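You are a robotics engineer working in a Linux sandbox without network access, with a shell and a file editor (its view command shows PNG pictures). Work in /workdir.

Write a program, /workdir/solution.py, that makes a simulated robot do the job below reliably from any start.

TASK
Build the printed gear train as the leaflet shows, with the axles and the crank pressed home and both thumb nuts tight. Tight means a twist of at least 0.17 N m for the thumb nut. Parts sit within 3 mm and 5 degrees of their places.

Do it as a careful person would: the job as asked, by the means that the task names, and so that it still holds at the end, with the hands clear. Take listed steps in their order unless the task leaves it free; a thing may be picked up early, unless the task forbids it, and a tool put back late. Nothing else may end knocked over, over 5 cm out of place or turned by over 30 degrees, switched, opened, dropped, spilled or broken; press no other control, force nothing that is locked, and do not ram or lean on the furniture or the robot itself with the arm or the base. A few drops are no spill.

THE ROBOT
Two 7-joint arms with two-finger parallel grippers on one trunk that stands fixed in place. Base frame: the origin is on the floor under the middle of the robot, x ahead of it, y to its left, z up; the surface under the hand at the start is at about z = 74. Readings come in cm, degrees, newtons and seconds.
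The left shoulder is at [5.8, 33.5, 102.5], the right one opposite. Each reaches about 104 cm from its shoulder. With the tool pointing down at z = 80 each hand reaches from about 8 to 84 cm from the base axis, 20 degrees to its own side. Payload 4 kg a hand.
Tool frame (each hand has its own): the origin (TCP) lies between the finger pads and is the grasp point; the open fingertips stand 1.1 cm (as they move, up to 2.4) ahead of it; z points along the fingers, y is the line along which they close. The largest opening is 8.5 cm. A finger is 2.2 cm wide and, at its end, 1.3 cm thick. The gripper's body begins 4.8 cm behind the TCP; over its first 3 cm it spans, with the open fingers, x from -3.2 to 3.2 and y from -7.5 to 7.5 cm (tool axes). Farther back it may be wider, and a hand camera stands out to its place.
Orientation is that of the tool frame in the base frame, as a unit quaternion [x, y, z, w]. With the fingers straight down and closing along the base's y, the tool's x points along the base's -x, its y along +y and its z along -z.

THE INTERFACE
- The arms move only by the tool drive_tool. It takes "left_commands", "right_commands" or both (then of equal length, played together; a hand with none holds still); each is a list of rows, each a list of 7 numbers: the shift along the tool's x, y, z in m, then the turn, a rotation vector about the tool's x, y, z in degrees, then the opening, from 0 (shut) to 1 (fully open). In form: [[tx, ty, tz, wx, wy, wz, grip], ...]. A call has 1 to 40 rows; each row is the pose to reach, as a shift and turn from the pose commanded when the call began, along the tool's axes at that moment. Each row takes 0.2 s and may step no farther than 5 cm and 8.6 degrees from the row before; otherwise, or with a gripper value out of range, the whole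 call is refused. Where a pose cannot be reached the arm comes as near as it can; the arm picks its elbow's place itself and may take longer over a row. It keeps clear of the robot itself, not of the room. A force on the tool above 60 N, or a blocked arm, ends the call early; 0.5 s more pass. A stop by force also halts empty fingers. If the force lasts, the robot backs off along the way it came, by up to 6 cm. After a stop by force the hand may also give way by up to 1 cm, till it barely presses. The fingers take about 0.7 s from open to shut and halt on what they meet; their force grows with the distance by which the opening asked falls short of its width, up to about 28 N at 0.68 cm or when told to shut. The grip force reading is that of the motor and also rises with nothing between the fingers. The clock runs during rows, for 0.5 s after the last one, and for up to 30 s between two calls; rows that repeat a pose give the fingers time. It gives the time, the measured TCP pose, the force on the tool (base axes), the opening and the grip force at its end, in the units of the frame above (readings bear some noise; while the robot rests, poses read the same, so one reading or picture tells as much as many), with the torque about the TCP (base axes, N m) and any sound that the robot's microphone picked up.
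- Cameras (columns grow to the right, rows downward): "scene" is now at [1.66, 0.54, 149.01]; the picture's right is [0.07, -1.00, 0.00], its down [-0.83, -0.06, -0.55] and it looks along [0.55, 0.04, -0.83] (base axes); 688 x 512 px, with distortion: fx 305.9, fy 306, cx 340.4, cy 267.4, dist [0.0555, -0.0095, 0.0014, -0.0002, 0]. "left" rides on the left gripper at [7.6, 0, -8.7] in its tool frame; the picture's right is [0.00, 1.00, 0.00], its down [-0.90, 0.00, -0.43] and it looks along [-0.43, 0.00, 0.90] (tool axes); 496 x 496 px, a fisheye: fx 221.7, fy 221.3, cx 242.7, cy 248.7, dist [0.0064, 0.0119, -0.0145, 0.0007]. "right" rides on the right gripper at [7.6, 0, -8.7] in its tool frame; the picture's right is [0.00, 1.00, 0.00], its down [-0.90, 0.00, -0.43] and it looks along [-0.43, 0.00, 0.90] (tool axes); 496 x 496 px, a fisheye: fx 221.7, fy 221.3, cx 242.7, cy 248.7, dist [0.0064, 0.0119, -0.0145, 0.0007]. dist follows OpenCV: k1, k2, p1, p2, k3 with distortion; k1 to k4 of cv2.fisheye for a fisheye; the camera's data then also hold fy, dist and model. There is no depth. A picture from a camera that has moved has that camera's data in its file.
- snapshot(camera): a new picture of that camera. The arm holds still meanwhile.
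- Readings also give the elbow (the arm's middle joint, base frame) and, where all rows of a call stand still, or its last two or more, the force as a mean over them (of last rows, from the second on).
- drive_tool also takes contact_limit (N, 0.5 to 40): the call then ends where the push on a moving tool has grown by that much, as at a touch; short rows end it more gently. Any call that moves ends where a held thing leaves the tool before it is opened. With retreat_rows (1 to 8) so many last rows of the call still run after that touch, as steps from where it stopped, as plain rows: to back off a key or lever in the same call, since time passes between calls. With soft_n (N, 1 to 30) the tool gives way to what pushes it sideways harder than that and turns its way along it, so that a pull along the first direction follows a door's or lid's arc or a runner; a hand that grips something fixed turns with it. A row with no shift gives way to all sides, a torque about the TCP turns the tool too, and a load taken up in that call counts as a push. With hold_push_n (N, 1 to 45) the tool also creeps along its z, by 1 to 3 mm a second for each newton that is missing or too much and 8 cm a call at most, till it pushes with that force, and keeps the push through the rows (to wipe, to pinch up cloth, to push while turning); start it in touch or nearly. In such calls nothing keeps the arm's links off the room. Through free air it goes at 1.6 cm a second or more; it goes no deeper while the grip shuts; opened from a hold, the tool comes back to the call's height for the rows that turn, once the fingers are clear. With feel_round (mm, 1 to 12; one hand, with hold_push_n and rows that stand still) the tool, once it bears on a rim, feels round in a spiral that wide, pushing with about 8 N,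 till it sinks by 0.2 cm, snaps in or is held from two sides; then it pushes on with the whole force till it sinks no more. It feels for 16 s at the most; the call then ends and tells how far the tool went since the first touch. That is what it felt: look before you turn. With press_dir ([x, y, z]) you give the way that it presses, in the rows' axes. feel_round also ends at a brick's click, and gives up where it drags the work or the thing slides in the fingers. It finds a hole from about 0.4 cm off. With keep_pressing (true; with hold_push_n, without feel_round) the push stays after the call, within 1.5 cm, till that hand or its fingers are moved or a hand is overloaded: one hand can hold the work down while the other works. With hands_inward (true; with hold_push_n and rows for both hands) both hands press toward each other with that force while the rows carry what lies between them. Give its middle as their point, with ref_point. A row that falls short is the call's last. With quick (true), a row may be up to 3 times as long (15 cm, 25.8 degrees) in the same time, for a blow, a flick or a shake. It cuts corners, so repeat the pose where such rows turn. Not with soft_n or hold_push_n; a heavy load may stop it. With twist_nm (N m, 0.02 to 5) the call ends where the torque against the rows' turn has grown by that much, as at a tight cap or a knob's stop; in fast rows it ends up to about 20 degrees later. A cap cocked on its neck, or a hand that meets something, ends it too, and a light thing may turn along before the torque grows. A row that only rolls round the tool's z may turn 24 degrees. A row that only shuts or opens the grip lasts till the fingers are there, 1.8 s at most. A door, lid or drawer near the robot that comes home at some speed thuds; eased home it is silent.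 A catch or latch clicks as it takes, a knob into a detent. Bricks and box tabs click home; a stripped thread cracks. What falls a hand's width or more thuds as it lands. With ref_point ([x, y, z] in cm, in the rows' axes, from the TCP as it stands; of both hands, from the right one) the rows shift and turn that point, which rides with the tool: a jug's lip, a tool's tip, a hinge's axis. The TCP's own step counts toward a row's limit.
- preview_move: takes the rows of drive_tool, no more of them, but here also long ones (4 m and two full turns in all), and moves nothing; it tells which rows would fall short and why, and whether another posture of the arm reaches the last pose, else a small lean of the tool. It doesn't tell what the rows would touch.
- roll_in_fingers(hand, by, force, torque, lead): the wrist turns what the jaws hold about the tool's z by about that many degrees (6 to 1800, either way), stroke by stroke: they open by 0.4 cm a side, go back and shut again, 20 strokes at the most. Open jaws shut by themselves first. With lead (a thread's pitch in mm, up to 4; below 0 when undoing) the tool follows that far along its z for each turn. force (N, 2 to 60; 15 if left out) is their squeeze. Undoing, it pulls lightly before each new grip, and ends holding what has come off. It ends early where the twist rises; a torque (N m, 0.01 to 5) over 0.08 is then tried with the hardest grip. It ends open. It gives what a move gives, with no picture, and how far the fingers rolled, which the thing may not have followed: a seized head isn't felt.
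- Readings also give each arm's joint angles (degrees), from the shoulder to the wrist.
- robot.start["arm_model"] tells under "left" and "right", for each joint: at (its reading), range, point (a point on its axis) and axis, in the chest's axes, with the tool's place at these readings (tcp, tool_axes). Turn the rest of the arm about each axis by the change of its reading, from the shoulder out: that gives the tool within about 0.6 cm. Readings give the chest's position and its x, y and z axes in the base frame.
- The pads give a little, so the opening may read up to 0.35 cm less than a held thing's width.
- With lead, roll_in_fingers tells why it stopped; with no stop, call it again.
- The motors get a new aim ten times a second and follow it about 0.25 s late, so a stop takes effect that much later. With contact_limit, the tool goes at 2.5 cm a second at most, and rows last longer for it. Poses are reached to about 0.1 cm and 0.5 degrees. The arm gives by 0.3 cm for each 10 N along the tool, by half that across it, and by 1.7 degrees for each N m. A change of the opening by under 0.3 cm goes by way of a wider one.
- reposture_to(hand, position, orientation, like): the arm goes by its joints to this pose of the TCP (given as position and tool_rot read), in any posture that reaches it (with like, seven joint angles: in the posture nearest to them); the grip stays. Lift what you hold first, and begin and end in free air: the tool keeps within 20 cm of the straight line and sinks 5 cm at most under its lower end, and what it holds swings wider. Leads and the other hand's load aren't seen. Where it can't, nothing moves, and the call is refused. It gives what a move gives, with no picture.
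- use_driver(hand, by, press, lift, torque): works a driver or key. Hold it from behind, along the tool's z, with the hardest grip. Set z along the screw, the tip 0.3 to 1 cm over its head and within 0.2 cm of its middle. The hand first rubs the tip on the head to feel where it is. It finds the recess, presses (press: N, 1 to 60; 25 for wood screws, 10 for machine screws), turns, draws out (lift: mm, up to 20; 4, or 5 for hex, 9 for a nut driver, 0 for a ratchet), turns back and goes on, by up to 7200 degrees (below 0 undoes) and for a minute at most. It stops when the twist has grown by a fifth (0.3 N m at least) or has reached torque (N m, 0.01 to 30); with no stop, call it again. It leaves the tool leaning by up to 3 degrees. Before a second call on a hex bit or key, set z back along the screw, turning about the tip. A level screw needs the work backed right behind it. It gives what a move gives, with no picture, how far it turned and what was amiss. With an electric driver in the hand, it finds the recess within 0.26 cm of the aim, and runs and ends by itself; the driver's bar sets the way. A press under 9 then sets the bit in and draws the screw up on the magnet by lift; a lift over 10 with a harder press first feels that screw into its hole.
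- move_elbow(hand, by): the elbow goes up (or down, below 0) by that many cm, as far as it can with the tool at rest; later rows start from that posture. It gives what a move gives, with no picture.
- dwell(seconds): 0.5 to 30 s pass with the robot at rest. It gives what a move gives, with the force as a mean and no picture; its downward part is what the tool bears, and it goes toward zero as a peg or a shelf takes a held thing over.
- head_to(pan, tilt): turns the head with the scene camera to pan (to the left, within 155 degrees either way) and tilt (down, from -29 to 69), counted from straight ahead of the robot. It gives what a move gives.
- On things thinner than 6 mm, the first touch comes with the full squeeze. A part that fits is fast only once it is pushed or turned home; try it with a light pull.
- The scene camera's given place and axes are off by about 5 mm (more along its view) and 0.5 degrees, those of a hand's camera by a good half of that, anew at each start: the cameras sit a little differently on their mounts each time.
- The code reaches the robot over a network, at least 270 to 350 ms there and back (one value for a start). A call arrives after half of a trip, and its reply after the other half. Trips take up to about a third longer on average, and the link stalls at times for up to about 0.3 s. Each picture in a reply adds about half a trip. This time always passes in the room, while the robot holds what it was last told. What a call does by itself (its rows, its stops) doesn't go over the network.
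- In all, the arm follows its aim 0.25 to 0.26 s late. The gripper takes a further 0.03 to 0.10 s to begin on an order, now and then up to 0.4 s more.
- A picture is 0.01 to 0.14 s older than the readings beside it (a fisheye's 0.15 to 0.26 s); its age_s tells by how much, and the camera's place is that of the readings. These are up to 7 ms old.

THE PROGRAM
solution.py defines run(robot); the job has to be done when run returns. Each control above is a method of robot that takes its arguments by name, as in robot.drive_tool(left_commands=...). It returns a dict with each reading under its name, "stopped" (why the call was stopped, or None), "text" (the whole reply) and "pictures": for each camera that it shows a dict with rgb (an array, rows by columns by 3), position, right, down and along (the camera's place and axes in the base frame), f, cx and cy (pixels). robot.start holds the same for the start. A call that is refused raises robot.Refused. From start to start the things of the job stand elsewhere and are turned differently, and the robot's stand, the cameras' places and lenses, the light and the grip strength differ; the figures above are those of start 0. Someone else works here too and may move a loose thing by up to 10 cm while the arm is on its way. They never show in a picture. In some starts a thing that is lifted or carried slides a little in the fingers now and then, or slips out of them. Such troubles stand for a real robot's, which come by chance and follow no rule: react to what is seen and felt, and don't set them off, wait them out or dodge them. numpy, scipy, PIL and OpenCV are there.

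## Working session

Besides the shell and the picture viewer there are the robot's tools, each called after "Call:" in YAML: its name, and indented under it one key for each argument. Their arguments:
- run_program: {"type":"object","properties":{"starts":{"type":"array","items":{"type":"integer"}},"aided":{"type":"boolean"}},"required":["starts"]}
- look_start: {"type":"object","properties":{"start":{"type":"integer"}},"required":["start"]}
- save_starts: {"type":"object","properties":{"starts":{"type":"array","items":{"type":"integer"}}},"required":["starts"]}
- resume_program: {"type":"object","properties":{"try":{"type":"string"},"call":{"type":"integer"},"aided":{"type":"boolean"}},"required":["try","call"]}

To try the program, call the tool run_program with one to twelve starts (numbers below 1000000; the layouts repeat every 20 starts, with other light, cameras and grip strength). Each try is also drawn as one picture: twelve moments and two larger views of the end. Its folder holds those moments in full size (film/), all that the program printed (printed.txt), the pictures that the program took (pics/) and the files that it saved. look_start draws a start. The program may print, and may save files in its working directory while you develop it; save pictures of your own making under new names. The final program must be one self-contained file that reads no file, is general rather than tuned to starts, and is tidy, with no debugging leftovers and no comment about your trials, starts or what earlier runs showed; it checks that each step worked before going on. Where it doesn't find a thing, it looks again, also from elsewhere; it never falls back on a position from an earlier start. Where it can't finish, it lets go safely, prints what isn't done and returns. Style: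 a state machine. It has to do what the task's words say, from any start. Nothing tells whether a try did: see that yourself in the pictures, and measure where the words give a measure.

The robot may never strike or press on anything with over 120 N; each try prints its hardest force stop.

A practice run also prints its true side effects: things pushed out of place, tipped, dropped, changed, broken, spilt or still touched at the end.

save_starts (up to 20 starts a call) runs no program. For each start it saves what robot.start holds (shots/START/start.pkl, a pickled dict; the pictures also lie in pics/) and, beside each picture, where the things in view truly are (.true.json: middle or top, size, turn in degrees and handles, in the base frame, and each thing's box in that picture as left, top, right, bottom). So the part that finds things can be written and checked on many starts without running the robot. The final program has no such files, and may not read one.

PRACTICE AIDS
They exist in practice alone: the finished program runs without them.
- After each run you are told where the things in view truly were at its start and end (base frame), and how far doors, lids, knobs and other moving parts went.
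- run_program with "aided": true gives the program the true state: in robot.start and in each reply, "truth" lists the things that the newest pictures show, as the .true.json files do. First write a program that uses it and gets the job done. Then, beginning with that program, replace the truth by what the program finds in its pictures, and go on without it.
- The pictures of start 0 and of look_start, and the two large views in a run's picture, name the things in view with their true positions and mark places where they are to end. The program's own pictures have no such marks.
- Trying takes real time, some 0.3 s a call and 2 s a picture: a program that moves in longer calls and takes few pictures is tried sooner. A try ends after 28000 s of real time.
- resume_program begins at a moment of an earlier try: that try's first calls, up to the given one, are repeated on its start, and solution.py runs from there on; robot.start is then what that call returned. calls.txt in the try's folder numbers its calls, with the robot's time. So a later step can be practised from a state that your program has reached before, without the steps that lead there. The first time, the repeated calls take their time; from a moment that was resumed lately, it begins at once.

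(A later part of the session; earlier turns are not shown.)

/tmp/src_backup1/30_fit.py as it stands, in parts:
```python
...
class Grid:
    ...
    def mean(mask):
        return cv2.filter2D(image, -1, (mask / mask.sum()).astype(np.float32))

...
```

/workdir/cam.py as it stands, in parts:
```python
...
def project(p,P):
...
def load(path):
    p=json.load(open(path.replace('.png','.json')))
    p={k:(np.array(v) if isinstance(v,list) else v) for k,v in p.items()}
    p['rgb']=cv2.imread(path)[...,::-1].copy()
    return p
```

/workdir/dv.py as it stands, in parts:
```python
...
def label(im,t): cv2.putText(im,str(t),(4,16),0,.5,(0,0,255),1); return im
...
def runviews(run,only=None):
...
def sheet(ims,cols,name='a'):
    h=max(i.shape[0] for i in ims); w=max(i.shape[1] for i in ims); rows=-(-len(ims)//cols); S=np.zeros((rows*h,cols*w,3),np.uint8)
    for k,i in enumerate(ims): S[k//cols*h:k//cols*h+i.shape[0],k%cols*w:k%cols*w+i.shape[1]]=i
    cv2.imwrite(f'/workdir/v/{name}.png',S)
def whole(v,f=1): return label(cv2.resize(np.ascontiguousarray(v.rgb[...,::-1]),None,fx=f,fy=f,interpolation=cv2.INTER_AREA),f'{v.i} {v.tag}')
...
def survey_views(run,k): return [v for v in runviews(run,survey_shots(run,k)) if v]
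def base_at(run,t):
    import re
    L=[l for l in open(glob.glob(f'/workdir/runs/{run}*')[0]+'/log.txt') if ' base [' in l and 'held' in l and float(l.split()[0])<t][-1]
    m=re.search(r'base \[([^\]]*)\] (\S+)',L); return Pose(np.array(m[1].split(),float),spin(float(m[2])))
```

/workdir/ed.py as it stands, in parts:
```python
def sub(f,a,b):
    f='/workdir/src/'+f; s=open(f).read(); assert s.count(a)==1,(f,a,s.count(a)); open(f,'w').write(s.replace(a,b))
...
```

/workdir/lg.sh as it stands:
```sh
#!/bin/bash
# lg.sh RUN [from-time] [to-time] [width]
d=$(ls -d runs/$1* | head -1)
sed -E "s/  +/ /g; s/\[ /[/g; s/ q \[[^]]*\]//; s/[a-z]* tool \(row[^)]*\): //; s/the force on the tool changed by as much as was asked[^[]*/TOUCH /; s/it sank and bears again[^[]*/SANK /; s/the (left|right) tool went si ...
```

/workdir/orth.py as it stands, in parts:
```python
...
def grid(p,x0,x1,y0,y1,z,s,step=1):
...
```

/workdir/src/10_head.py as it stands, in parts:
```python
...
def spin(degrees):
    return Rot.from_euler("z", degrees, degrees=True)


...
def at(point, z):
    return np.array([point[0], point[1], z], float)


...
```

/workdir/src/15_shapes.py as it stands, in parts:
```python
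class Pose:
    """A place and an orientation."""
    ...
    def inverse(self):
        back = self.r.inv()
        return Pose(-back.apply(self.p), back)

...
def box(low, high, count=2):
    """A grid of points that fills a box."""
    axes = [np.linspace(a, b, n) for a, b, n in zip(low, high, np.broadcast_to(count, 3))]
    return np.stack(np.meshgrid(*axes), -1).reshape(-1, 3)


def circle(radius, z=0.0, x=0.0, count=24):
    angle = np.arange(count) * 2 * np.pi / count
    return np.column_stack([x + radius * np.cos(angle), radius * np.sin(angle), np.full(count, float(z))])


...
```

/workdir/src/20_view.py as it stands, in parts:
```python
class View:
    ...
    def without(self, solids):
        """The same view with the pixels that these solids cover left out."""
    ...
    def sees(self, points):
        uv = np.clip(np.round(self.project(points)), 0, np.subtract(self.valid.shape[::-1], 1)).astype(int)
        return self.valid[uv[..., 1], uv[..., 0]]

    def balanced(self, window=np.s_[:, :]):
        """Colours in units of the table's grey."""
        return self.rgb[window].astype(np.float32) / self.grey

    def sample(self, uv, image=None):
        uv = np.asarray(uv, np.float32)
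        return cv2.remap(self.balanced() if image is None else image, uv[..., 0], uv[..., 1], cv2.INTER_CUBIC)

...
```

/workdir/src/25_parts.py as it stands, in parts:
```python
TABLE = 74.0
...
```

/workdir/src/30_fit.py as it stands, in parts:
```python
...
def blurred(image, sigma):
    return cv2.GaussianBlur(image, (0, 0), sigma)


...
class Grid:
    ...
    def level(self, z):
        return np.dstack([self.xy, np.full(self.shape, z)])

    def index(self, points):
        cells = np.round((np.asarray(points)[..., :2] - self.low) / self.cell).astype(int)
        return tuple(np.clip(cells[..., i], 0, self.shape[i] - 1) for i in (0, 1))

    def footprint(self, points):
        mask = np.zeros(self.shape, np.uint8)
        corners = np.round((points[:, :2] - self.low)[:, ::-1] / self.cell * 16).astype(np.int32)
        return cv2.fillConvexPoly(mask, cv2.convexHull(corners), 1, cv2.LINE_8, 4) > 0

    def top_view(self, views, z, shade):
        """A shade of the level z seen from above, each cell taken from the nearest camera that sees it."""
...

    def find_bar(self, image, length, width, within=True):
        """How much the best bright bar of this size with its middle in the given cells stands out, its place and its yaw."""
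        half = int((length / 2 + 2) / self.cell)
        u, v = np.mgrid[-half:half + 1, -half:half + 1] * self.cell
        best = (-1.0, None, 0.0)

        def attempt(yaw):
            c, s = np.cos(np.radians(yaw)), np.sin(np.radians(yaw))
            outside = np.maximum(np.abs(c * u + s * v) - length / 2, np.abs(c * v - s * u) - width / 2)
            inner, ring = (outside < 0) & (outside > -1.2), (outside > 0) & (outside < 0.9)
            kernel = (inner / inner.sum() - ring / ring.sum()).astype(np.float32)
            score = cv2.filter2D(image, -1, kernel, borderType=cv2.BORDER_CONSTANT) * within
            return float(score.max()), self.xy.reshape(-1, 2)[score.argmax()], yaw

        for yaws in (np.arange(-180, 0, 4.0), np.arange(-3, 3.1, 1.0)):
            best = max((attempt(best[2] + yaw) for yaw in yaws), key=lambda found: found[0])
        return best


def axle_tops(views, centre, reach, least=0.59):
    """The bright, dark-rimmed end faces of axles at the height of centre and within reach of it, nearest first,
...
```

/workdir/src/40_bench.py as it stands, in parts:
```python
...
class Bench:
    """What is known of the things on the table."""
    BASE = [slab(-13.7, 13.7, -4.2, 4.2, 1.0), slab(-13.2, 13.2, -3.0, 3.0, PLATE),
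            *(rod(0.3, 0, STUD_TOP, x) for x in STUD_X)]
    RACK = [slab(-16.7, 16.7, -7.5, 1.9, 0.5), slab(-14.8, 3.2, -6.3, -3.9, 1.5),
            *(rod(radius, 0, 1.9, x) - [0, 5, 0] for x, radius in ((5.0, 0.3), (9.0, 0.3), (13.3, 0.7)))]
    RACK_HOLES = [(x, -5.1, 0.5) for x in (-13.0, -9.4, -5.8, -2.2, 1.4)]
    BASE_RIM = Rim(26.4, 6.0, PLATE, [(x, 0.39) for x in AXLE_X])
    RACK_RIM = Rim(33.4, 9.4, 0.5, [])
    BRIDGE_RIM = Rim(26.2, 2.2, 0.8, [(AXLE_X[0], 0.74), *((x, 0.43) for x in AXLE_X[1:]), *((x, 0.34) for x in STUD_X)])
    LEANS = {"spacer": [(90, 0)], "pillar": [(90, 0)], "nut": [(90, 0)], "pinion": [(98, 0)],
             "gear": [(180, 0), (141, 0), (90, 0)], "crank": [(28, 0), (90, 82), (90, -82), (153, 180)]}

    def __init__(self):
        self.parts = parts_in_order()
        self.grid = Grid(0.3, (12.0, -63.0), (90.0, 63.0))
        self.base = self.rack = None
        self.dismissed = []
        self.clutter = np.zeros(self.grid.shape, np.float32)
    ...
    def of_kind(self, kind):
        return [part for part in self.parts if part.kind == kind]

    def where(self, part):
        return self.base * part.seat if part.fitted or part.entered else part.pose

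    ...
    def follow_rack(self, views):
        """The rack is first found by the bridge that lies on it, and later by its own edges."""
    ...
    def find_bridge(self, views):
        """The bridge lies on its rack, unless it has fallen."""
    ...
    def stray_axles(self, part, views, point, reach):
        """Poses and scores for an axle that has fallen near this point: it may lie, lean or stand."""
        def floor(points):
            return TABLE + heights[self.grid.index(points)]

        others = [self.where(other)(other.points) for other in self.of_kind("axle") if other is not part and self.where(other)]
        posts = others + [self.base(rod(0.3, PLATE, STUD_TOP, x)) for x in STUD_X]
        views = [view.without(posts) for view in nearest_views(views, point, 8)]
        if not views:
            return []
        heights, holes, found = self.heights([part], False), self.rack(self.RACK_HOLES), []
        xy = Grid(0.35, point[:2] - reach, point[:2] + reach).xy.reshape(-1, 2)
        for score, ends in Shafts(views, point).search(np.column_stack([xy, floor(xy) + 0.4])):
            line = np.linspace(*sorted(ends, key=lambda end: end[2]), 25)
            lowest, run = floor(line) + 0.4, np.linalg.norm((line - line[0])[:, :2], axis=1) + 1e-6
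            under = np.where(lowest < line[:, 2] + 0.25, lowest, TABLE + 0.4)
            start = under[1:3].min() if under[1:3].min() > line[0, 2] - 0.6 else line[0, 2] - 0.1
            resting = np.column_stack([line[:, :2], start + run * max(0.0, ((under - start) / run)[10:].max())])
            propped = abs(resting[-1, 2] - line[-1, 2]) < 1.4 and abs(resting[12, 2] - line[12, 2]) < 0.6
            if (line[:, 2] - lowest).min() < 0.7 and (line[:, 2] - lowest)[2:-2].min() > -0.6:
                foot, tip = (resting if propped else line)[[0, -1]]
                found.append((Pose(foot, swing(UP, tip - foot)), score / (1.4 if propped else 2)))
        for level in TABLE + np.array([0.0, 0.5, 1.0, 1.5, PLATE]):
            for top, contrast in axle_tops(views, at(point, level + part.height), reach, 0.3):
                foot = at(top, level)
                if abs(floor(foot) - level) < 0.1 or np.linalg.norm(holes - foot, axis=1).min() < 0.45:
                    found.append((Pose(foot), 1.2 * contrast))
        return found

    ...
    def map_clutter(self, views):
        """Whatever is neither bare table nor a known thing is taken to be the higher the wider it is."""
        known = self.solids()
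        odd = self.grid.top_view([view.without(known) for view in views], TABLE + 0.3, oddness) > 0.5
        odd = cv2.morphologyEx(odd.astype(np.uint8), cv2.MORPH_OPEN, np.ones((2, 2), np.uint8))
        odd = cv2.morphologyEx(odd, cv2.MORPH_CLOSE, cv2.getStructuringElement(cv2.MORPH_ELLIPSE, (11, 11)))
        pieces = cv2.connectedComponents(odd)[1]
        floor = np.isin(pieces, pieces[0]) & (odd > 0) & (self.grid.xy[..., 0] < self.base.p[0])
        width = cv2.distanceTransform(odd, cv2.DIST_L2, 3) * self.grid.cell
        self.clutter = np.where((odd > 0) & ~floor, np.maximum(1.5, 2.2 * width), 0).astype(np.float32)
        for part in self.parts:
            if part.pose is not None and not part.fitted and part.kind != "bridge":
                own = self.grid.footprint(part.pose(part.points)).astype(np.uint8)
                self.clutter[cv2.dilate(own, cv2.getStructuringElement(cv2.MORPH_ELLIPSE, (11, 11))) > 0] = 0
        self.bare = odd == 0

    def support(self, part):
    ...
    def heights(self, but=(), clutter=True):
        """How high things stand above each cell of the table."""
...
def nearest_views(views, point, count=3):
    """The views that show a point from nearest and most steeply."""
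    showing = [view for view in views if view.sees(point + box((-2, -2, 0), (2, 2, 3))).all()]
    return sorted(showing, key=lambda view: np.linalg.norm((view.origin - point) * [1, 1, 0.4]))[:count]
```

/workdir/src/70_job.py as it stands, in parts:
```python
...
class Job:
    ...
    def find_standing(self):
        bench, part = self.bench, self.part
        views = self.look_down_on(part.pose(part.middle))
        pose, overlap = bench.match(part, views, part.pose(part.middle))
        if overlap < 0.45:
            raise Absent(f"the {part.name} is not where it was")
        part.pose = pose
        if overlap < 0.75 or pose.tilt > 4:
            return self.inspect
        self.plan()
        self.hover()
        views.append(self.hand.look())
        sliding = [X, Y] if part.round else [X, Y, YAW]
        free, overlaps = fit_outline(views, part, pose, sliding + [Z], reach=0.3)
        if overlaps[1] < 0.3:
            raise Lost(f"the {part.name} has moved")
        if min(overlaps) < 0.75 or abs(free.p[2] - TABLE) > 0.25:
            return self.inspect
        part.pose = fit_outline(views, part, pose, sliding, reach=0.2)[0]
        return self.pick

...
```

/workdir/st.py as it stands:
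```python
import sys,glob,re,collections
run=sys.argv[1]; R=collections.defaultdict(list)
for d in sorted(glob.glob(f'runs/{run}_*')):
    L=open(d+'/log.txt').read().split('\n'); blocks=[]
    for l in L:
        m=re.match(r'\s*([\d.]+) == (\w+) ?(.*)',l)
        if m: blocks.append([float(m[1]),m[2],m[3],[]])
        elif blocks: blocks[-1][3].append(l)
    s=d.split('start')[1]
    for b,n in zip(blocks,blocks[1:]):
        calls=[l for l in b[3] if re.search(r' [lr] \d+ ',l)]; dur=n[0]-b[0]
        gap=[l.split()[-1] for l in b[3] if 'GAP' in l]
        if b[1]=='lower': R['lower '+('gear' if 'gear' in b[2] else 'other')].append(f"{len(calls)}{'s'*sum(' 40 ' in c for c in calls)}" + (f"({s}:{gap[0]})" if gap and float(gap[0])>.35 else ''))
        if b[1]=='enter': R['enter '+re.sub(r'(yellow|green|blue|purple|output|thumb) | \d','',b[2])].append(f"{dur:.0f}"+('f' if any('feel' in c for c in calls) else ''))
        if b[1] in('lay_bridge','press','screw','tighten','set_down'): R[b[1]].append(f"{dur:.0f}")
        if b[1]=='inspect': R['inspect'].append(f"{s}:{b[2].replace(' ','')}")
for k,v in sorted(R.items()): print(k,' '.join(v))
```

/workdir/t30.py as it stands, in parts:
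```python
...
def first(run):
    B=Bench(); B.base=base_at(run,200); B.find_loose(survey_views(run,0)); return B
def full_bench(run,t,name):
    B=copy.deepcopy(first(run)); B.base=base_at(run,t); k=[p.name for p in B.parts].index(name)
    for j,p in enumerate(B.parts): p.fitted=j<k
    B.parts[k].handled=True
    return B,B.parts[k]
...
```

View /workdir/v/a.png

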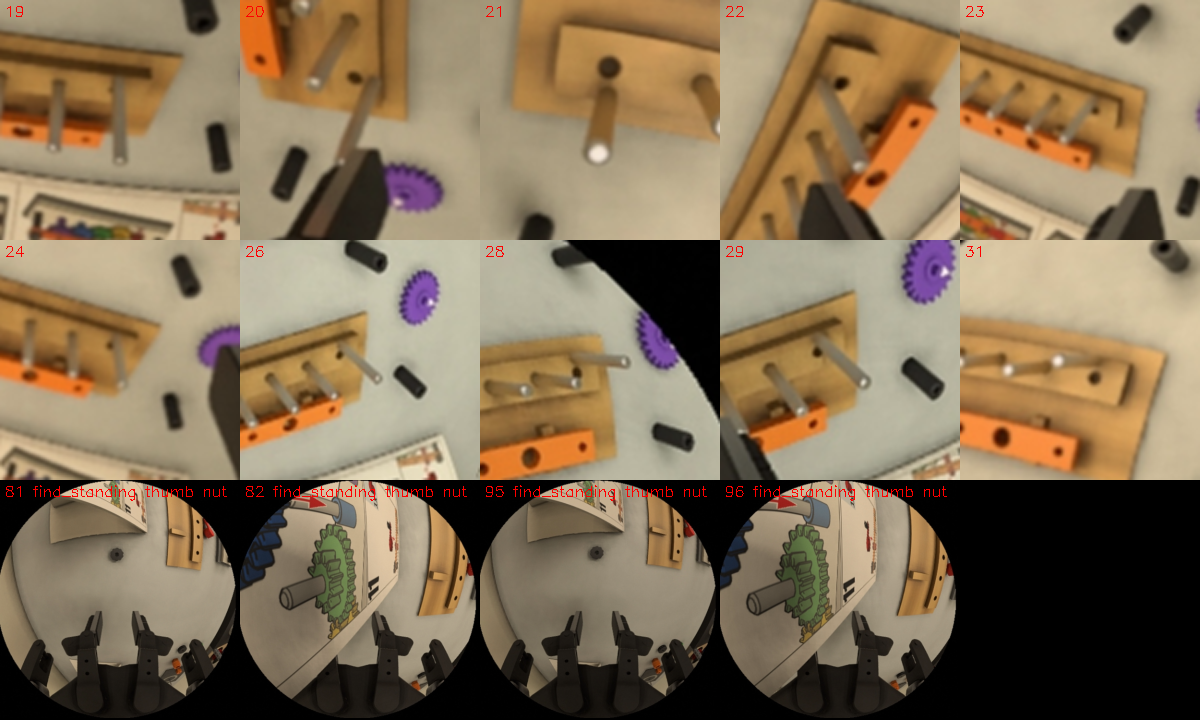

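```bash
cd /workdir; cat > t29.py <<'E'
from t30 import *
run='021_start111'; V=survey_views(run,0)
B=first(run); 
g=B.grid; top=np.dstack([g.top_view(V,TABLE+.3,lambda c,i=i:c[...,i]) for i in (2,1,0)])
top=(top*170).clip(0,255).astype(np.uint8)[::-1,::-1]
h=cv2.applyColorMap((B.heights()*12).clip(0,255).astype(np.uint8)[::-1,::-1].copy(),cv2.COLORMAP_JET)
S=pks(run); v=runviews(run,[82])[82]; print(v.origin,v.tool.p,v.tool.yaw, B.heights()[g.index(v.origin)])
ims=[cv2.resize(top,(630,390)),cv2.resize(h,(630,390))]+[whole(v,.78) for v in (V[4],V[5])]
sheet(ims,2)
E
python3 t29.py; ./lg.sh 021_start111 982 996 170
```

```text
[65.82  0.8  87.49] [65.77  8.23 78.78] -90.32535899816244 4.245252
 982.1 r 3 [36.01 -7.19 86.08] F [-0.6 0.8 -1.2] M [-0.01 0.01 -0.03] w 3.25 
 982.1 snap 80 right check bridge
 982.1 CHECK bridge [0.16 117. ]
 982.1 == choose bridge
 982.1 == find thumb nut 1
 986.3 r 12 [46.03 -46. 98.34] F [0. 0.1 -0.4] M [0.02 -0.01 -0.03] w 3.25 
 986.3 == find_standing thumb nut 1
 989.6 l 12 [65.71 15.45 85.91] F [0.2 0. -0.1] M [0. -0.04 -0.02] w 3.68 
 989.6 snap 81 left find_standing thumb nut 1
 992.6 l 7 [65.77 8.23 78.78] F [-0.9 0. 1.9] M [0. -0.18 -0.08] w 3.68 
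 992.6 snap 82 left find_standing thumb nut 1
 992.6 !! TROUBLE Lost the thumb nut 1 has moved
 992.6 found [65.8 8.25 74.6 ] 0.0 0.0 true None
 992.6 == recover thumb nut 1
 994.6 l 2 [65.82 8.32 78.75] F [-1. 0.2 1.3] M [-0.12 -0.19 -0.01] w 4.8 
```

View /workdir/v/a.png

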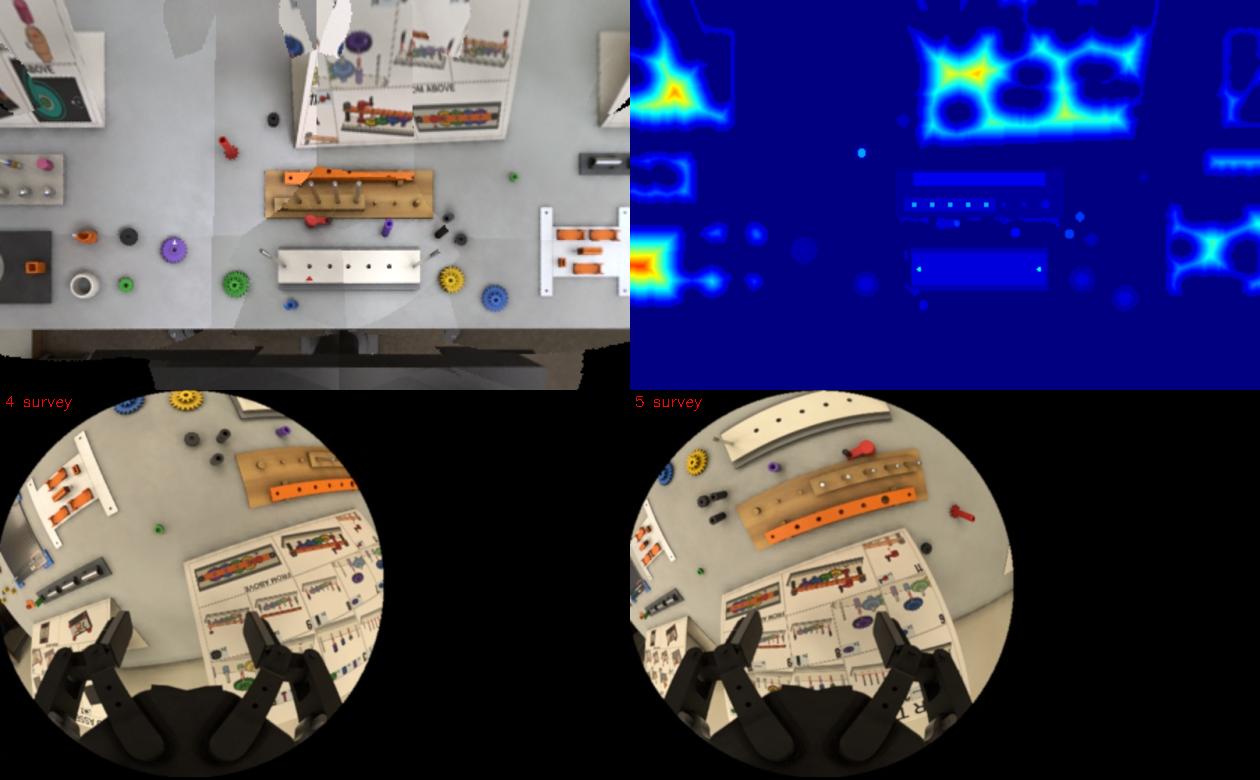

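```bash
cd /workdir; ls shots | head -30 | tr '\n' ' '; python3 - <<'E'
import json,glob,collections
c=collections.Counter()
for f in glob.glob('shots/*/pics/*.true.json')+glob.glob('shots/*/*.true.json'):
    d=json.load(open(f)); 
    for t in (d if isinstance(d,list) else d.get('things',[])): c[t['name']]+=1
print(c)
E
cat > t29.py <<'E'
from t30 import *
ims=[]
for s in (111,100,106,117,119,110):
    run=f'021_start{s}'; V=survey_views(run,0); g=Bench().grid
    top=np.dstack([g.top_view(V,TABLE+.3,lambda c,i=i:c[...,i]) for i in (2,1,0)])
    ims.append(label(cv2.resize((top*170).clip(0,255).astype(np.uint8)[::-1,::-1],(525,325)),s))
sheet(ims,3)
E
python3 t29.py
```

```text
0 1 10 11 12 13 14 15 16 17 18 19 2 3 4 5 6 7 8 9 Counter({'steel axle': 240, 'double gear': 180, 'gear spacer': 180, 'bridge pillar': 120, 'gear train base': 60, 'drive pinion': 60, 'output gear': 60, 'gear bridge': 60})
```

View /workdir/v/a.png

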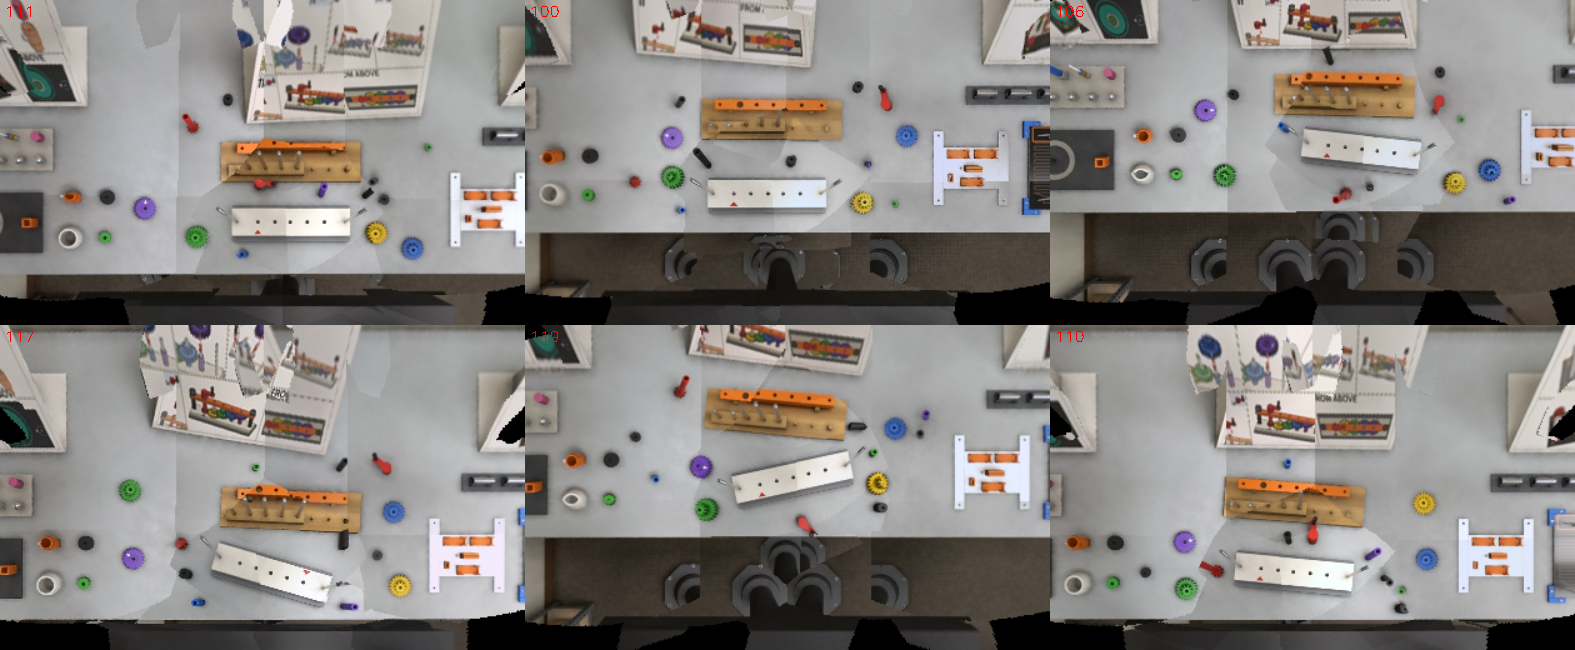

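View /workdir/start0/pics/000_scene.png

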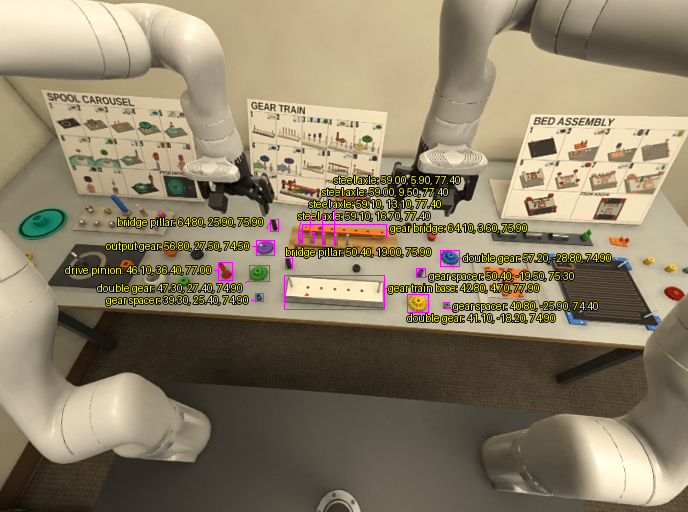

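```bash
cd /workdir; cat > t32.py <<'E'
from t30 import *
from scipy.optimize import minimize
def plane(x0,y0,yaw,slope,u,w):
    p=Pose((x0,y0,TABLE),spin(yaw)); return p(np.stack([w*np.cos(np.radians(slope)),u,w*np.sin(np.radians(slope))],-1))
ims=[]
for s,x0,y0,yaw in ((111,60.6,-16,3),(117,60,2,-9),(110,60.5,-9,0)):
    V=survey_views(f'021_start{s}',0); G=[blurred(v.balanced().mean(-1),1.2) for v in V]
    u,w=np.meshgrid(np.arange(-16,16,.3),np.arange(1,20,.3))
    def cost(a):
        P=plane(a[0],y0,a[1],a[2],u,w); I=[];W=[]
        for v,g in zip(V,G):
            im=v.sample(v.project(P),g); im=im-blurred(im,8); I.append(im); W.append(v.sees(P))
        I=np.array(I);W=np.array(W); m=(I*W).sum(0)/np.maximum(W.sum(0),1); return -(m**2*W.sum(0)).sum()/(I**2*W).sum()
    st=min(([x0+d,yaw+e,sl] for d in (-2,-1,0,1,2) for sl in range(30,80,5) for e in (-3,0,3)),key=cost)
    r=minimize(cost,st,method='Nelder-Mead',options=dict(maxfev=120,initial_simplex=np.array(st)+np.vstack([np.zeros(3),np.diag([.5,1,2])]))); print(s,r.x,r.fun,first(f'021_start{s}').rack.p)
    u,w=np.meshgrid(np.arange(30,-30,-.15),np.arange(40,-4,-.15)); P=plane(r.x[0],y0,r.x[1],r.x[2],u,w)
    I=np.array([v.sample(v.project(P))*np.where(v.sees(P),1,np.nan)[...,None] for v in V]); ims.append((np.nan_to_num(np.nanmedian(I,0))*170).clip(0,255).astype(np.uint8)[...,::-1])
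sheet(ims,3)
E
python3 t32.py 2>&1 | grep -v Warn
```

```text
  I=np.array([v.sample(v.project(P))*np.where(v.sees(P),1,np.nan)[...,None] for v in V]); ims.append((np.nan_to_num(np.nanmedian(I,0))*170).clip(0,255).astype(np.uint8)[...,::-1])
111 [60.64  2.53 60.23] -0.9156845168178948 [53.96 -6.99 74.  ]
117 [61.   -9.18 60.37] -0.9177921721149431 [48.42 -7.14 74.  ]
110 [59.75 -0.41 60.54] -0.9133073644834004 [50.35  4.   74.  ]
```

View /workdir/v/a.png

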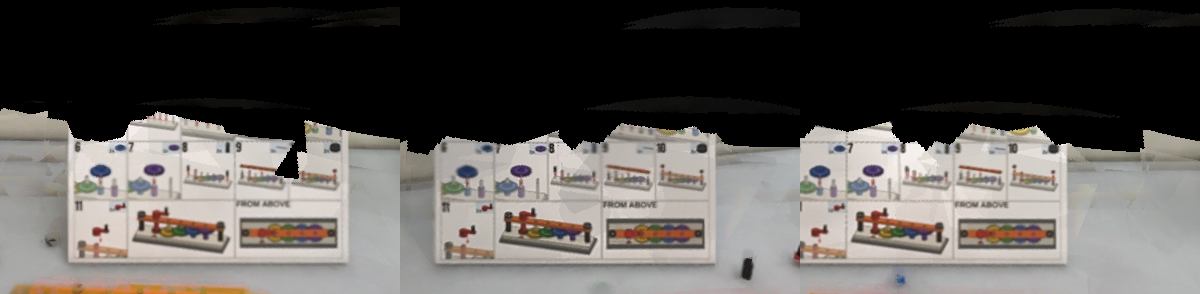

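```bash
cd /workdir; python3 - <<'E'
from ed import *
sub('30_fit.py','''    def find_bar(self, image, length, width, within=True):
        """How much the best bright bar of this size with its middle in the given cells stands out, its place and its yaw."""
''','''    def find_bar(self, image, length, width, within=True, front_only=False):
        """How much the best bright bar of this size with its middle in the given cells stands out, its place and its yaw."""
''')
sub('30_fit.py','''            inner, ring =''','''            outside[(c * v - s * u > 0) & front_only] = np.inf
            inner, ring =''')
sub('40_bench.py','''        self.bare = odd == 0
''','''        self.clutter, self.bare = np.maximum(self.clutter, self.leaflet_heights(odd)), odd == 0

    def leaflet_heights(self, odd):
        """The leaflet stands behind the rack and leans back. It is found by its lower edge."""
        width, depth, slope = self.LEAFLET
        behind = (np.abs(self.grid.xy - self.rack.p[:2] - [13, 0]) < [10, 30]).all(-1)
        score, xy, yaw = self.grid.find_bar(odd.astype(np.float32), width + 0.6, 3.0, behind, front_only=True)
        along, back, _ = np.moveaxis(Pose(at(xy, 0), spin(yaw)).inverse()(self.grid.level(0)) + [0, 1.5, 0], -1, 0)
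        under = (np.abs(along) < width / 2 + 0.3) & (back > 0) & (back < depth) & (score > 0.4)
        self.last_leaflet = score, xy, yaw
        return (under * slope * back).astype(np.float32)
''')
sub('40_bench.py','''    LEANS = {''','''    LEAFLET = 42.0, 15.5, np.tan(np.radians(60))
    LEANS = {''')
sub('40_bench.py','''                if abs(floor(foot) - level) < 0.1 or np.linalg.norm(holes - foot, axis=1).min() < 0.45:
''','''                if np.abs(floor(foot + circle(0.5)) - level).min() < 0.1 or np.linalg.norm(holes - foot, axis=1).min() < 0.45:
''')
E
cat > t33.py <<'E'
from t30 import *
ims=[]
for run in sorted(glob.glob('runs/021_*'))+['runs/020_start%d'%s for s in (82,83,92,95,96)]:
    run=run[5:]; V=survey_views(run,0); B=Bench(); B.base=base_at(run,260); B.of_kind('bridge')[0].pose=B.find_bridge(V); B.follow_rack(V); t=time.time(); B.map_clutter(V); g=B.grid
    print(run,B.last_leaflet,B.rack.p[:2],round(time.time()-t,1))
    top=(np.dstack([g.top_view(V,TABLE+.3,lambda c,i=i:c[...,i]) for i in (2,1,0)])*170).clip(0,255).astype(np.uint8)
    sc,xy,yaw=B.last_leaflet; fp=g.footprint(Pose(at(xy,0),spin(yaw))(box((-21.3,-1.5,0),(21.3,14,0)))).astype(np.uint8)
    top[(fp-cv2.erode(fp,np.ones((3,3),np.uint8)))>0]=(0,0,255)
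    ims.append(label(top[::-1,::-1][:150,60:360].copy(),run[9:]))
sheet(ims,5)
E
python3 t33.py
```

```text
021_start100 (0.6775009036064148, array([76.2, 15. ]), np.float64(-94.0)) [64.13  3.64] 2.6
021_start101 (0.7831761837005615, array([66.9, 11.4]), np.float64(-93.0)) [53.05  5.85] 2.3
021_start104 (0.8407446146011353, array([66.3, 12.6]), np.float64(-95.0)) [54.54  8.74] 2.2
021_start106 (0.6600123643875122, array([78.9, -4.2]), np.float64(-90.0)) [69.81 -7.89] 2.3
021_start108 (0.848082959651947, array([ 77.7, -12.3]), np.float64(-85.0)) [63.97 -7.01] 2.2
021_start110 (0.7274156212806702, array([61.2,  2.4]), np.float64(-90.0)) [50.35  4.  ] 1.9
021_start111 (0.8589135408401489, array([ 62.7, -16.8]), np.float64(-88.0)) [53.96 -6.99] 2.3
021_start113 (0.731210470199585, array([70.2,  6.3]), np.float64(-89.0)) [58.93  3.06] 2.2
021_start114 (0.7621840238571167, array([75.6, 15.3]), np.float64(-96.0)) [63.95  3.  ] 2.3
021_start117 (0.7495604753494263, array([62.7,  6. ]), np.float64(-98.0)) [48.42 -7.14] 2.1
021_start118 (0.7529349327087402, array([77.7,  1.8]), np.float64(-93.0)) [63.92 -1.98] 2.0
021_start119 (0.721845805644989, array([81. ,  3.3]), np.float64(-96.0)) [71.3   2.46] 2.1
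020_start82 (0.7675909399986267, array([ 67.8, -21.6]), np.float64(-90.0)) [ 58.99 -11.98] 2.0
020_start83 (0.6972172260284424, array([68.7,  5.7]), np.float64(-72.0)) [54.5  10.91] 2.3
020_start92 (0.7861067056655884, array([73.8, -3.3]), np.float64(-91.0)) [57.61 -4.02] 2.4
020_start95 (0.7165963649749756, array([67.2, -9. ]), np.float64(-88.0)) [58.47 -3.07] 2.3
020_start96 (0.7476485967636108, array([ 68.7, -11.7]), np.float64(-92.0)) [ 54.89 -10.06] 2.4
```

View /workdir/v/a.png

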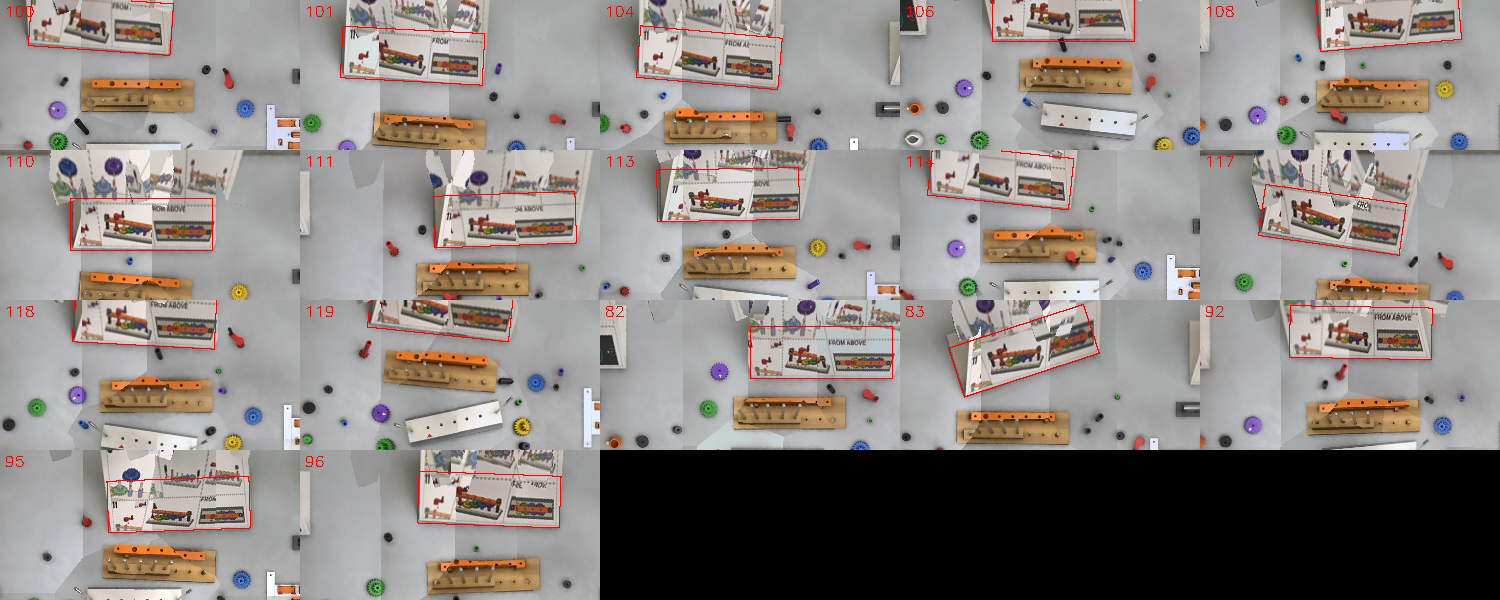

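```bash
cd /workdir; python3 - <<'E'
from ed import *
sub('40_bench.py','''        self.last_leaflet = score, xy, yaw
''','')
sub('70_job.py','''        if overlaps[1] < 0.3:
''','''        if overlaps[1] < 0.3:
            self.tried.append(self.grasp)
''')
E
grep -h "CHECK output" runs/021_*/log.txt | cut -c1-70; grep -h "CHECK" runs/021_*/log.txt | grep -v "axle\|output" | sed -E 's/^ *[0-9.]+ +CHECK //; s/[][]//g' | awk '{n=$1; if($2!~/^-?[0-9]/||$1=="pillar")n=$1" "$2; z=$(NF-1); o=$NF; if(!(n in lo)||z<lo[n])lo[n]=z; if(!(n in hi)||z>hi[n])hi[n]=z; if(!(n in mo)||o<mo[n])mo[n]=o} END{for(n in lo)print n,lo[n],hi[n],mo[n]}'; cat > t34.py <<'E'
from t30 import *
run='021_start100'; V=survey_views(run,1); B,part=full_bench(run,200,'axle 1'); part.last_place=np.array([49.9,14.05,76.]); 
for pose,s in sorted(B.stray_axles(part,V,part.last_place,11),key=lambda m:-m[1])[:4]: print(pose(part.middle),round(pose.tilt),round(s,2))
others=[B.where(o)(o.points) for o in B.of_kind('axle')[1:]]
W=[v.without(others) for v in nearest_views(V,part.last_place,8)]
print([v.i for v in W],[(t.round(1),round(c,2)) for t,c in axle_tops(W,np.array([57.9,16.6,81.3]),2,.1)])
E
python3 t34.py; cat t27.py | head -20
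```

```text
 668.7   CHECK output gear [-0.13  0.8 ]
 604.0   CHECK output gear [0.99 0.8 ]
 666.3   CHECK output gear [-0.33  0.79]
 894.7   CHECK output gear [-0.03  0.79]
 584.1   CHECK output gear [0.03 0.8 ]
 718.0   CHECK output gear [0.79 0.8 ]
 772.3   CHECK output gear [-0.17  0.86]
 670.8   CHECK output gear [0.74 0.81]
 722.9   CHECK output gear [-0.08  0.79]
 663.1   CHECK output gear [0.09 0.79]
 739.5   CHECK output gear [0.71 0.81]
 790.3   CHECK output gear [0.08 0.85]
 639.1   CHECK output gear [0.01 0.79]
 698.0   CHECK output gear [-0.05  0.8 ]
 622.6   CHECK output gear [0.03 0.79]
pinion -0.44 0.35 0.81
blue gear -0.41 0.2 0.78
thumb nut -0.28 0.5 0.8
crank -0.23 0.23 0.81
bridge 0.02 0.16 93.
green gear -0.33 -0.04 0.89
yellow gear -0.12 0.08 0.68
pillar 1 -0.35 -0.05 0.79
purple spacer 0.17 0.73 0.63
pillar 2 -0.26 0.01 0.78
blue spacer 0.2 0.99 0.47
green spacer 0.05 0.71 0.56
[46.64 15.45 74.4 ] 90 0.46
[46.61 15.78 75.43] 69 0.44
[39.56 14.17 75.68] 90 0.37
[46.66 15.39 75.  ] 88 0.29
[29, 33, 19, 22, 20, 30, 21, 32] []
from t22 import *
H=[]; ims=[]
for n in('left','right'):
    st=pickle.load(open(sorted(glob.glob('shots/*/start.pkl'))[0],'rb')); H.append(Hand(NS(start=st),n))
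for s,k,pt,tl in CASES[:12]:
    if tl<20: continue
    B,V,part,c=setup(s,k); r=pickle.load(open(f'/tmp/ax{s}_{k}','rb')); part.pose=Pose(r[0],Rot.from_quat(r[1])); part.handled=True; B.map_clutter(V)
    pl=Planner(B,H,part); t=time.time(); g=pl.best_grasp(part.pose); pts=g.tool(gripper_points(round(g.hold.width+GAP,1)))
    print(f'{s} {k} tilt {part.pose.tilt:.0f} {g.hand.name} {g.hold[:2]} tooltilt {180-g.tool.tilt:.0f} pitch {g.pitch:.0f} rights {g.rights} cost {g.cost:.1f} known {pl.overlap(pl.known,pts):.2f} near {pl.overlap(pl.near,pts):.2f}')
    m=part.pose(part.middle); G=Grid(0.04,m[:2]-7,m[:2]+7); h=pl.known[B.grid.index(G.xy)]; cl=B.clutter[B.grid.index(G.xy)]
    im=np.dstack([np.clip(h*100,0,255),np.clip(h*100,0,255),np.clip(np.maximum(h,cl)*100,0,255)]).astype(np.uint8)
    im[G.footprint(part.pose(part.points))]=(0,255,0)
    for p in pts[pts[:,2]<76]: cv2.circle(im,tuple(int(x) for x in G.index(p)[::-1]),3,(255,100,0) if p[2]>75 else (255,0,255),-1)
    ims.append(label(im,f'{s} {k}'))
sheet(ims,4)
```

```bash
cd /workdir; cat t22.py | head -30; ./lg.sh 021_start104 575 605 190 | grep -v snap | tail -14; ./lg.sh 021_start110 880 975 170 | grep -A40 "== lay_bridge" | cut -c1-130 | head -42
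```

```text
from t20 import *
import time,os
def rod_maps(view, point):
    colours, unit = np.sqrt(blurred(view.balanced(), 0.6)), 1 / view.pixel_size(point)
    steely = np.clip((0.27 - np.ptp(colours, axis=-1) / colours.max(-1).clip(0.1)) / 0.1, 0, 1) * view.valid
    maps = []
    for angle in np.arange(12) * np.pi / 12:
        c, s = unit * np.cos(angle), unit * np.sin(angle)
        def shifted(image, along, across):
            return cv2.warpAffine(image, np.array([[1, 0, c * along - s * across], [0, 1, s * along + c * across]]), image.shape[1::-1])
        smooth = sum(shifted(colours, along, 0) for along in (-0.3, -0.15, 0, 0.15, 0.3)) / 5
        a, b, c_, d, e = (shifted(smooth, 0, across) for across in (-0.55, -0.27, 0, 0.27, 0.55))
        streak = np.minimum(c_ - b, c_ - d).min(-1)
        sides = np.minimum(np.abs(a - b).max(-1), np.abs(e - d).max(-1))
        ring = sum(shifted(smooth, 0, across) for across in (-0.36, 0.36))
        maps.append(steely * (np.clip(streak / 0.12, 0, 1) + np.clip(sides / 0.07, 0, 1)))
    return np.array(maps)
ALONG=np.array([-0.2,-0.1,*np.linspace(0.05,0.95,9),1.1,1.2]); W=np.array([-.15,-.15]+[1/9]*9+[-.15,-.15])
def score(V,maps,feet,dirs):
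    total,count=0,0.5
    for v,m in zip(V,maps):
        a,b=v.project(feet),v.project(feet+5.8*dirs); d=b-a
        k=np.round(np.arctan2(d[:,1],d[:,0])*12/np.pi).astype(int)%12
        uv=np.clip(np.round(a[:,None]+ALONG[:,None]*d[:,None]),0,495).astype(int)
        w=v.valid[uv[:,2:-2,1],uv[:,2:-2,0]].mean(1)*np.clip(np.linalg.norm(d,axis=1)/40,0,1)**2
        val=m[k[:,None],uv[...,1],uv[...,0]]@W
        total=total+val*np.clip(np.linalg.norm(d,axis=1)/40,0,1)**2; count=count+w
    return total/count
def setup(s,k):
    run=f'019_start{s}'; c=drops(run)[k]; V=[v for v in runviews(run,c['idx']) if v]
 590.1 l 4 {cl: 4.5} [37.38 11.73 82.12] F [0.8 0. -0.5] M [-0.04 0.04 0.01] w 5.45 
 591.1 l 1 [37.4 11.7 82.11] F [-0.2 -0.8 -0.2] M [-0.03 0.02 0.01] w 5.45 
 593.5 l 16 {cl: 2.8} [37.43 11.65 81.77] F [-0.1 -1.1 -1.1] M [-0.03 -0.04 -0.02] w 5.45 stopped in row 7 (left hand): TOUCH 
 595.3 l 4 {cl: 4.5} [37.48 11.63 82.11] F [-0.5 0.2 -0.4] M [-0.03 0.02 -0.02] w 5.45 
 596.5 l 2 [37.43 11.67 82.1 ] F [-0.4 -1.4 1.1] M [-0.01 -0.01 -0.02] w 5.45 
 599.4 l 16 {cl: 2.8} [37.51 11.64 81.68] F [-0.2 0.2 -0.2] M [0. 0.04 -0.04] w 5.45 stopped in row 10 (left hand): TOUCH 
 601.0 l 5 {cl: 4.5} [37.47 11.67 81.73] F [0.4 0.2 0.7] M [-0.03 0.01 -0.01] w 5.45 stopped in row 4 (left hand): TOUCH 
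 601.0 GAP lower output gear 0.85
 601.0 == check output gear
 602.5 l 2 [37.47 11.67 81.73] F [-0.6 0. -0.1] M [-0.01 0.01 0. ] w 6.48 
 604.0 l 3 [37.52 11.67 86.04] F [0.1 -0.1 -0.8] M [0.01 -0.02 0. ] w 6.48 
 604.0 !! TROUBLE Misplaced the output gear is not on its seat
 604.0 CHECK output gear [0.99 0.8 ]
 604.0 == recover output gear
```

```bash
cd /workdir; for s in 110 111; do grep "== lay_bridge\|GAP lay_b\|TROUBLE.*bridge\|base.*held" runs/021_start$s/log.txt | grep -B1 "lay_b\|TROUB" | sed -E 's/  +/ /g' | cut -c1-170; done; ./lg.sh 021_start111 760 860 120 | grep -A22 "== lay_bridge" | head -23; python3 st.py 021 2>/dev/null | tail -25
```

```text
 874.7 base [30.09 4.31 74. ] -95.36 true [] held [-0.04 -0.01 2.22] [-180. -0.24 -0.49] goal [30.08 4.28 81.97]
 874.7 == lay_bridge bridge
 971.6 !! TROUBLE Trouble the bridge does not go down over the axles
 971.6 GAP lay_bridge bridge 1.05
 978.0 base [30.09 4.28 74. ] -95.4 true [] held [-0.06 0.01 2.22] [-179.93 -0.11 4.71] goal [30.08 4.11 81.97]
 978.0 == lay_bridge bridge
 999.7 GAP lay_bridge bridge 0.02
 818.6 base [36.02 -6.97 74. ] -90.0 true [] held [-0. 0.04 2.3 ] [ 0.41 179.51 0. ] goal [35.98 -6.98 82.05]
 818.6 == lay_bridge bridge
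 914.5 !! TROUBLE Trouble the bridge does not go down over the axles
 914.5 GAP lay_bridge bridge 1.2
 922.9 base [36.02 -6.97 74. ] -89.99 true [] held [0. 0.03 2.3 ] [ 0.31 176.14 0.01] goal [35.98 -7.12 82.05]
 922.9 == lay_bridge bridge
 979.3 GAP lay_bridge bridge 0.14
 818.6 == lay_bridge bridge
 823.0 r 18 {cl: 2} [35.99 -6.99 83.82] F [0. 0.3 -0.9] M [0.03 -0.01 -0.02] w 2.2 
 831.9 r 40 [35.95 -6.96 83.49] F [2.7 0.2 0. ] M [-0.01 -0.04 0.08] w 2.2 
 833.5 r 4 [35.93 -7.04 83.34] F [0.7 -0.2 -0.6] M [0.03 0.03 0.09] w 2.2 
 835.0 r 3 [35.93 -7.05 83.35] F [0.8 -0.2 -0.2] M [0.03 0. 0.11] w 2.2 
 836.7 r 19 {cl: 3} [36.01 -6.99 83.27] F [-0.7 -0.1 0.8] M [-0.02 -0.01 0. ] w 2.2 stopped in row 4 (right hand): TOUCH
 845.5 r 40 [35.92 -6.98 83.1 ] F [0.9 0.4 5.7] M [-0.18 -0.03 -0.06] w 2.2 
 847.5 r 6 [35.94 -6.96 83.56] F [0.4 -0.5 0. ] M [-0.01 -0.03 -0.05] w 2.2 
 849.8 r 22 {cl: 3} [35.94 -7.03 83.2 ] F [1. 0.3 0.2] M [0.12 -0.05 0. ] w 2.2 stopped in row 7 (right hand): TOUCH 
 858.6 r 40 [35.93 -6.96 83.05] F [1.2 -0.2 3.1] M [-0.18 -0.02 0.06] w 2.2 
enter axle 12f 7f 7f 6f 6f 6f 7f 7f 13f 7f 6f 6f 6f 12f 10f 7f 7f 8f 6f 13f 6f 6f 7f 6f 6f 6f 7f 7f 6f 7f 9f 6f 6f 12f 6f 6f 13f 13f 6f 13f 12f 7f 6f 13f 6f 7f 6f 7f 8f 6f 6f 7f 6f 7f 6f
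enter crank 6f 5f 5f 5f 5f 6f 6f 6f 6f 5f
enter gear 3 3 15f 9f 3 3 3 3 23f 3 19f 3 3 3 3 3 8f 3 3 11f 3 3 3 3 25f 3 3 3 13f 3 3 3 15f 3 6f 8f 3 3 16f 3 3 3 3 3 3 14f 3 3
enter nut 6f 6f 7f 4 9f 7f 8f 4 15f 6f 6f 7f 8f 4 3 4 8f 4 6f 6f
enter pillar 3 12f 12f 3 3 3 11f 3 3 3 3 3 11f 3 3 3 16f 3 11f 3 3 3
enter pinion 12f 26f 3 10f 27f 14f 16f 3 10f 3 3
enter spacer 10f 14f 17f 10f 10f 3 16f 14f 15f 3 14f 10f 3 3 14f 14f 3 10f 14f 3 3 14f 10f 15f 9f 15f 10f 13f 3 15f 14f 14f 14f
inspect 101:purplespacer 104:outputgear 104:pillar1 106:pinion 106:outputgear 106:outputgear 106:pillar1 106:pillar2 108:crank 110:outputgear 111:outputgear 114:pinion 114:outputgear 114:crank 117:pillar1 117:pillar2 118:pinion 119:pinion 119:pillar1
lay_bridge 22 44 45 21 97 22 96 56 34 35 21 21 21
lower gear 5s 5 0 0 5 2 2 12(104:0.85) 0 8 20 2 2 2 2 2s 0 2 5 0 6sss(110:0.9) 2 25s(111:1.19) 2 0 15(111:0.85) 2 4 28ss(113:1.22) 2 14 7 0 5 2(114:0.74) 0 2ss 5s 0 5(117:1.32) 5 6(118:0.98) 2 5 2 5 2 5
lower other 0 0 0 0 2 0 0 0 2 0 0 2 0 0 0 2 2 3s 2 0 0 0 0 4s 2s 2ss 0 0 2 2 0 2 0 0 2 2 0 2 2 0 0 2 0 0 0 2 2 4sss 0 0 0 0 1 2 0 2 0 2 0 2 0 0 0 2 2 4s
press 14 16
screw 200 243 194 194 194 176 187 175 243 216 187 194 186 175 198 193 193 176 194 175
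set_down 15 16 22 15 15 12 12 11 11 18 16 13 15
tighten 14 34 13 13 13 13 13 14 13 12 14 13 12 12 13 13 12 12 12 12
```

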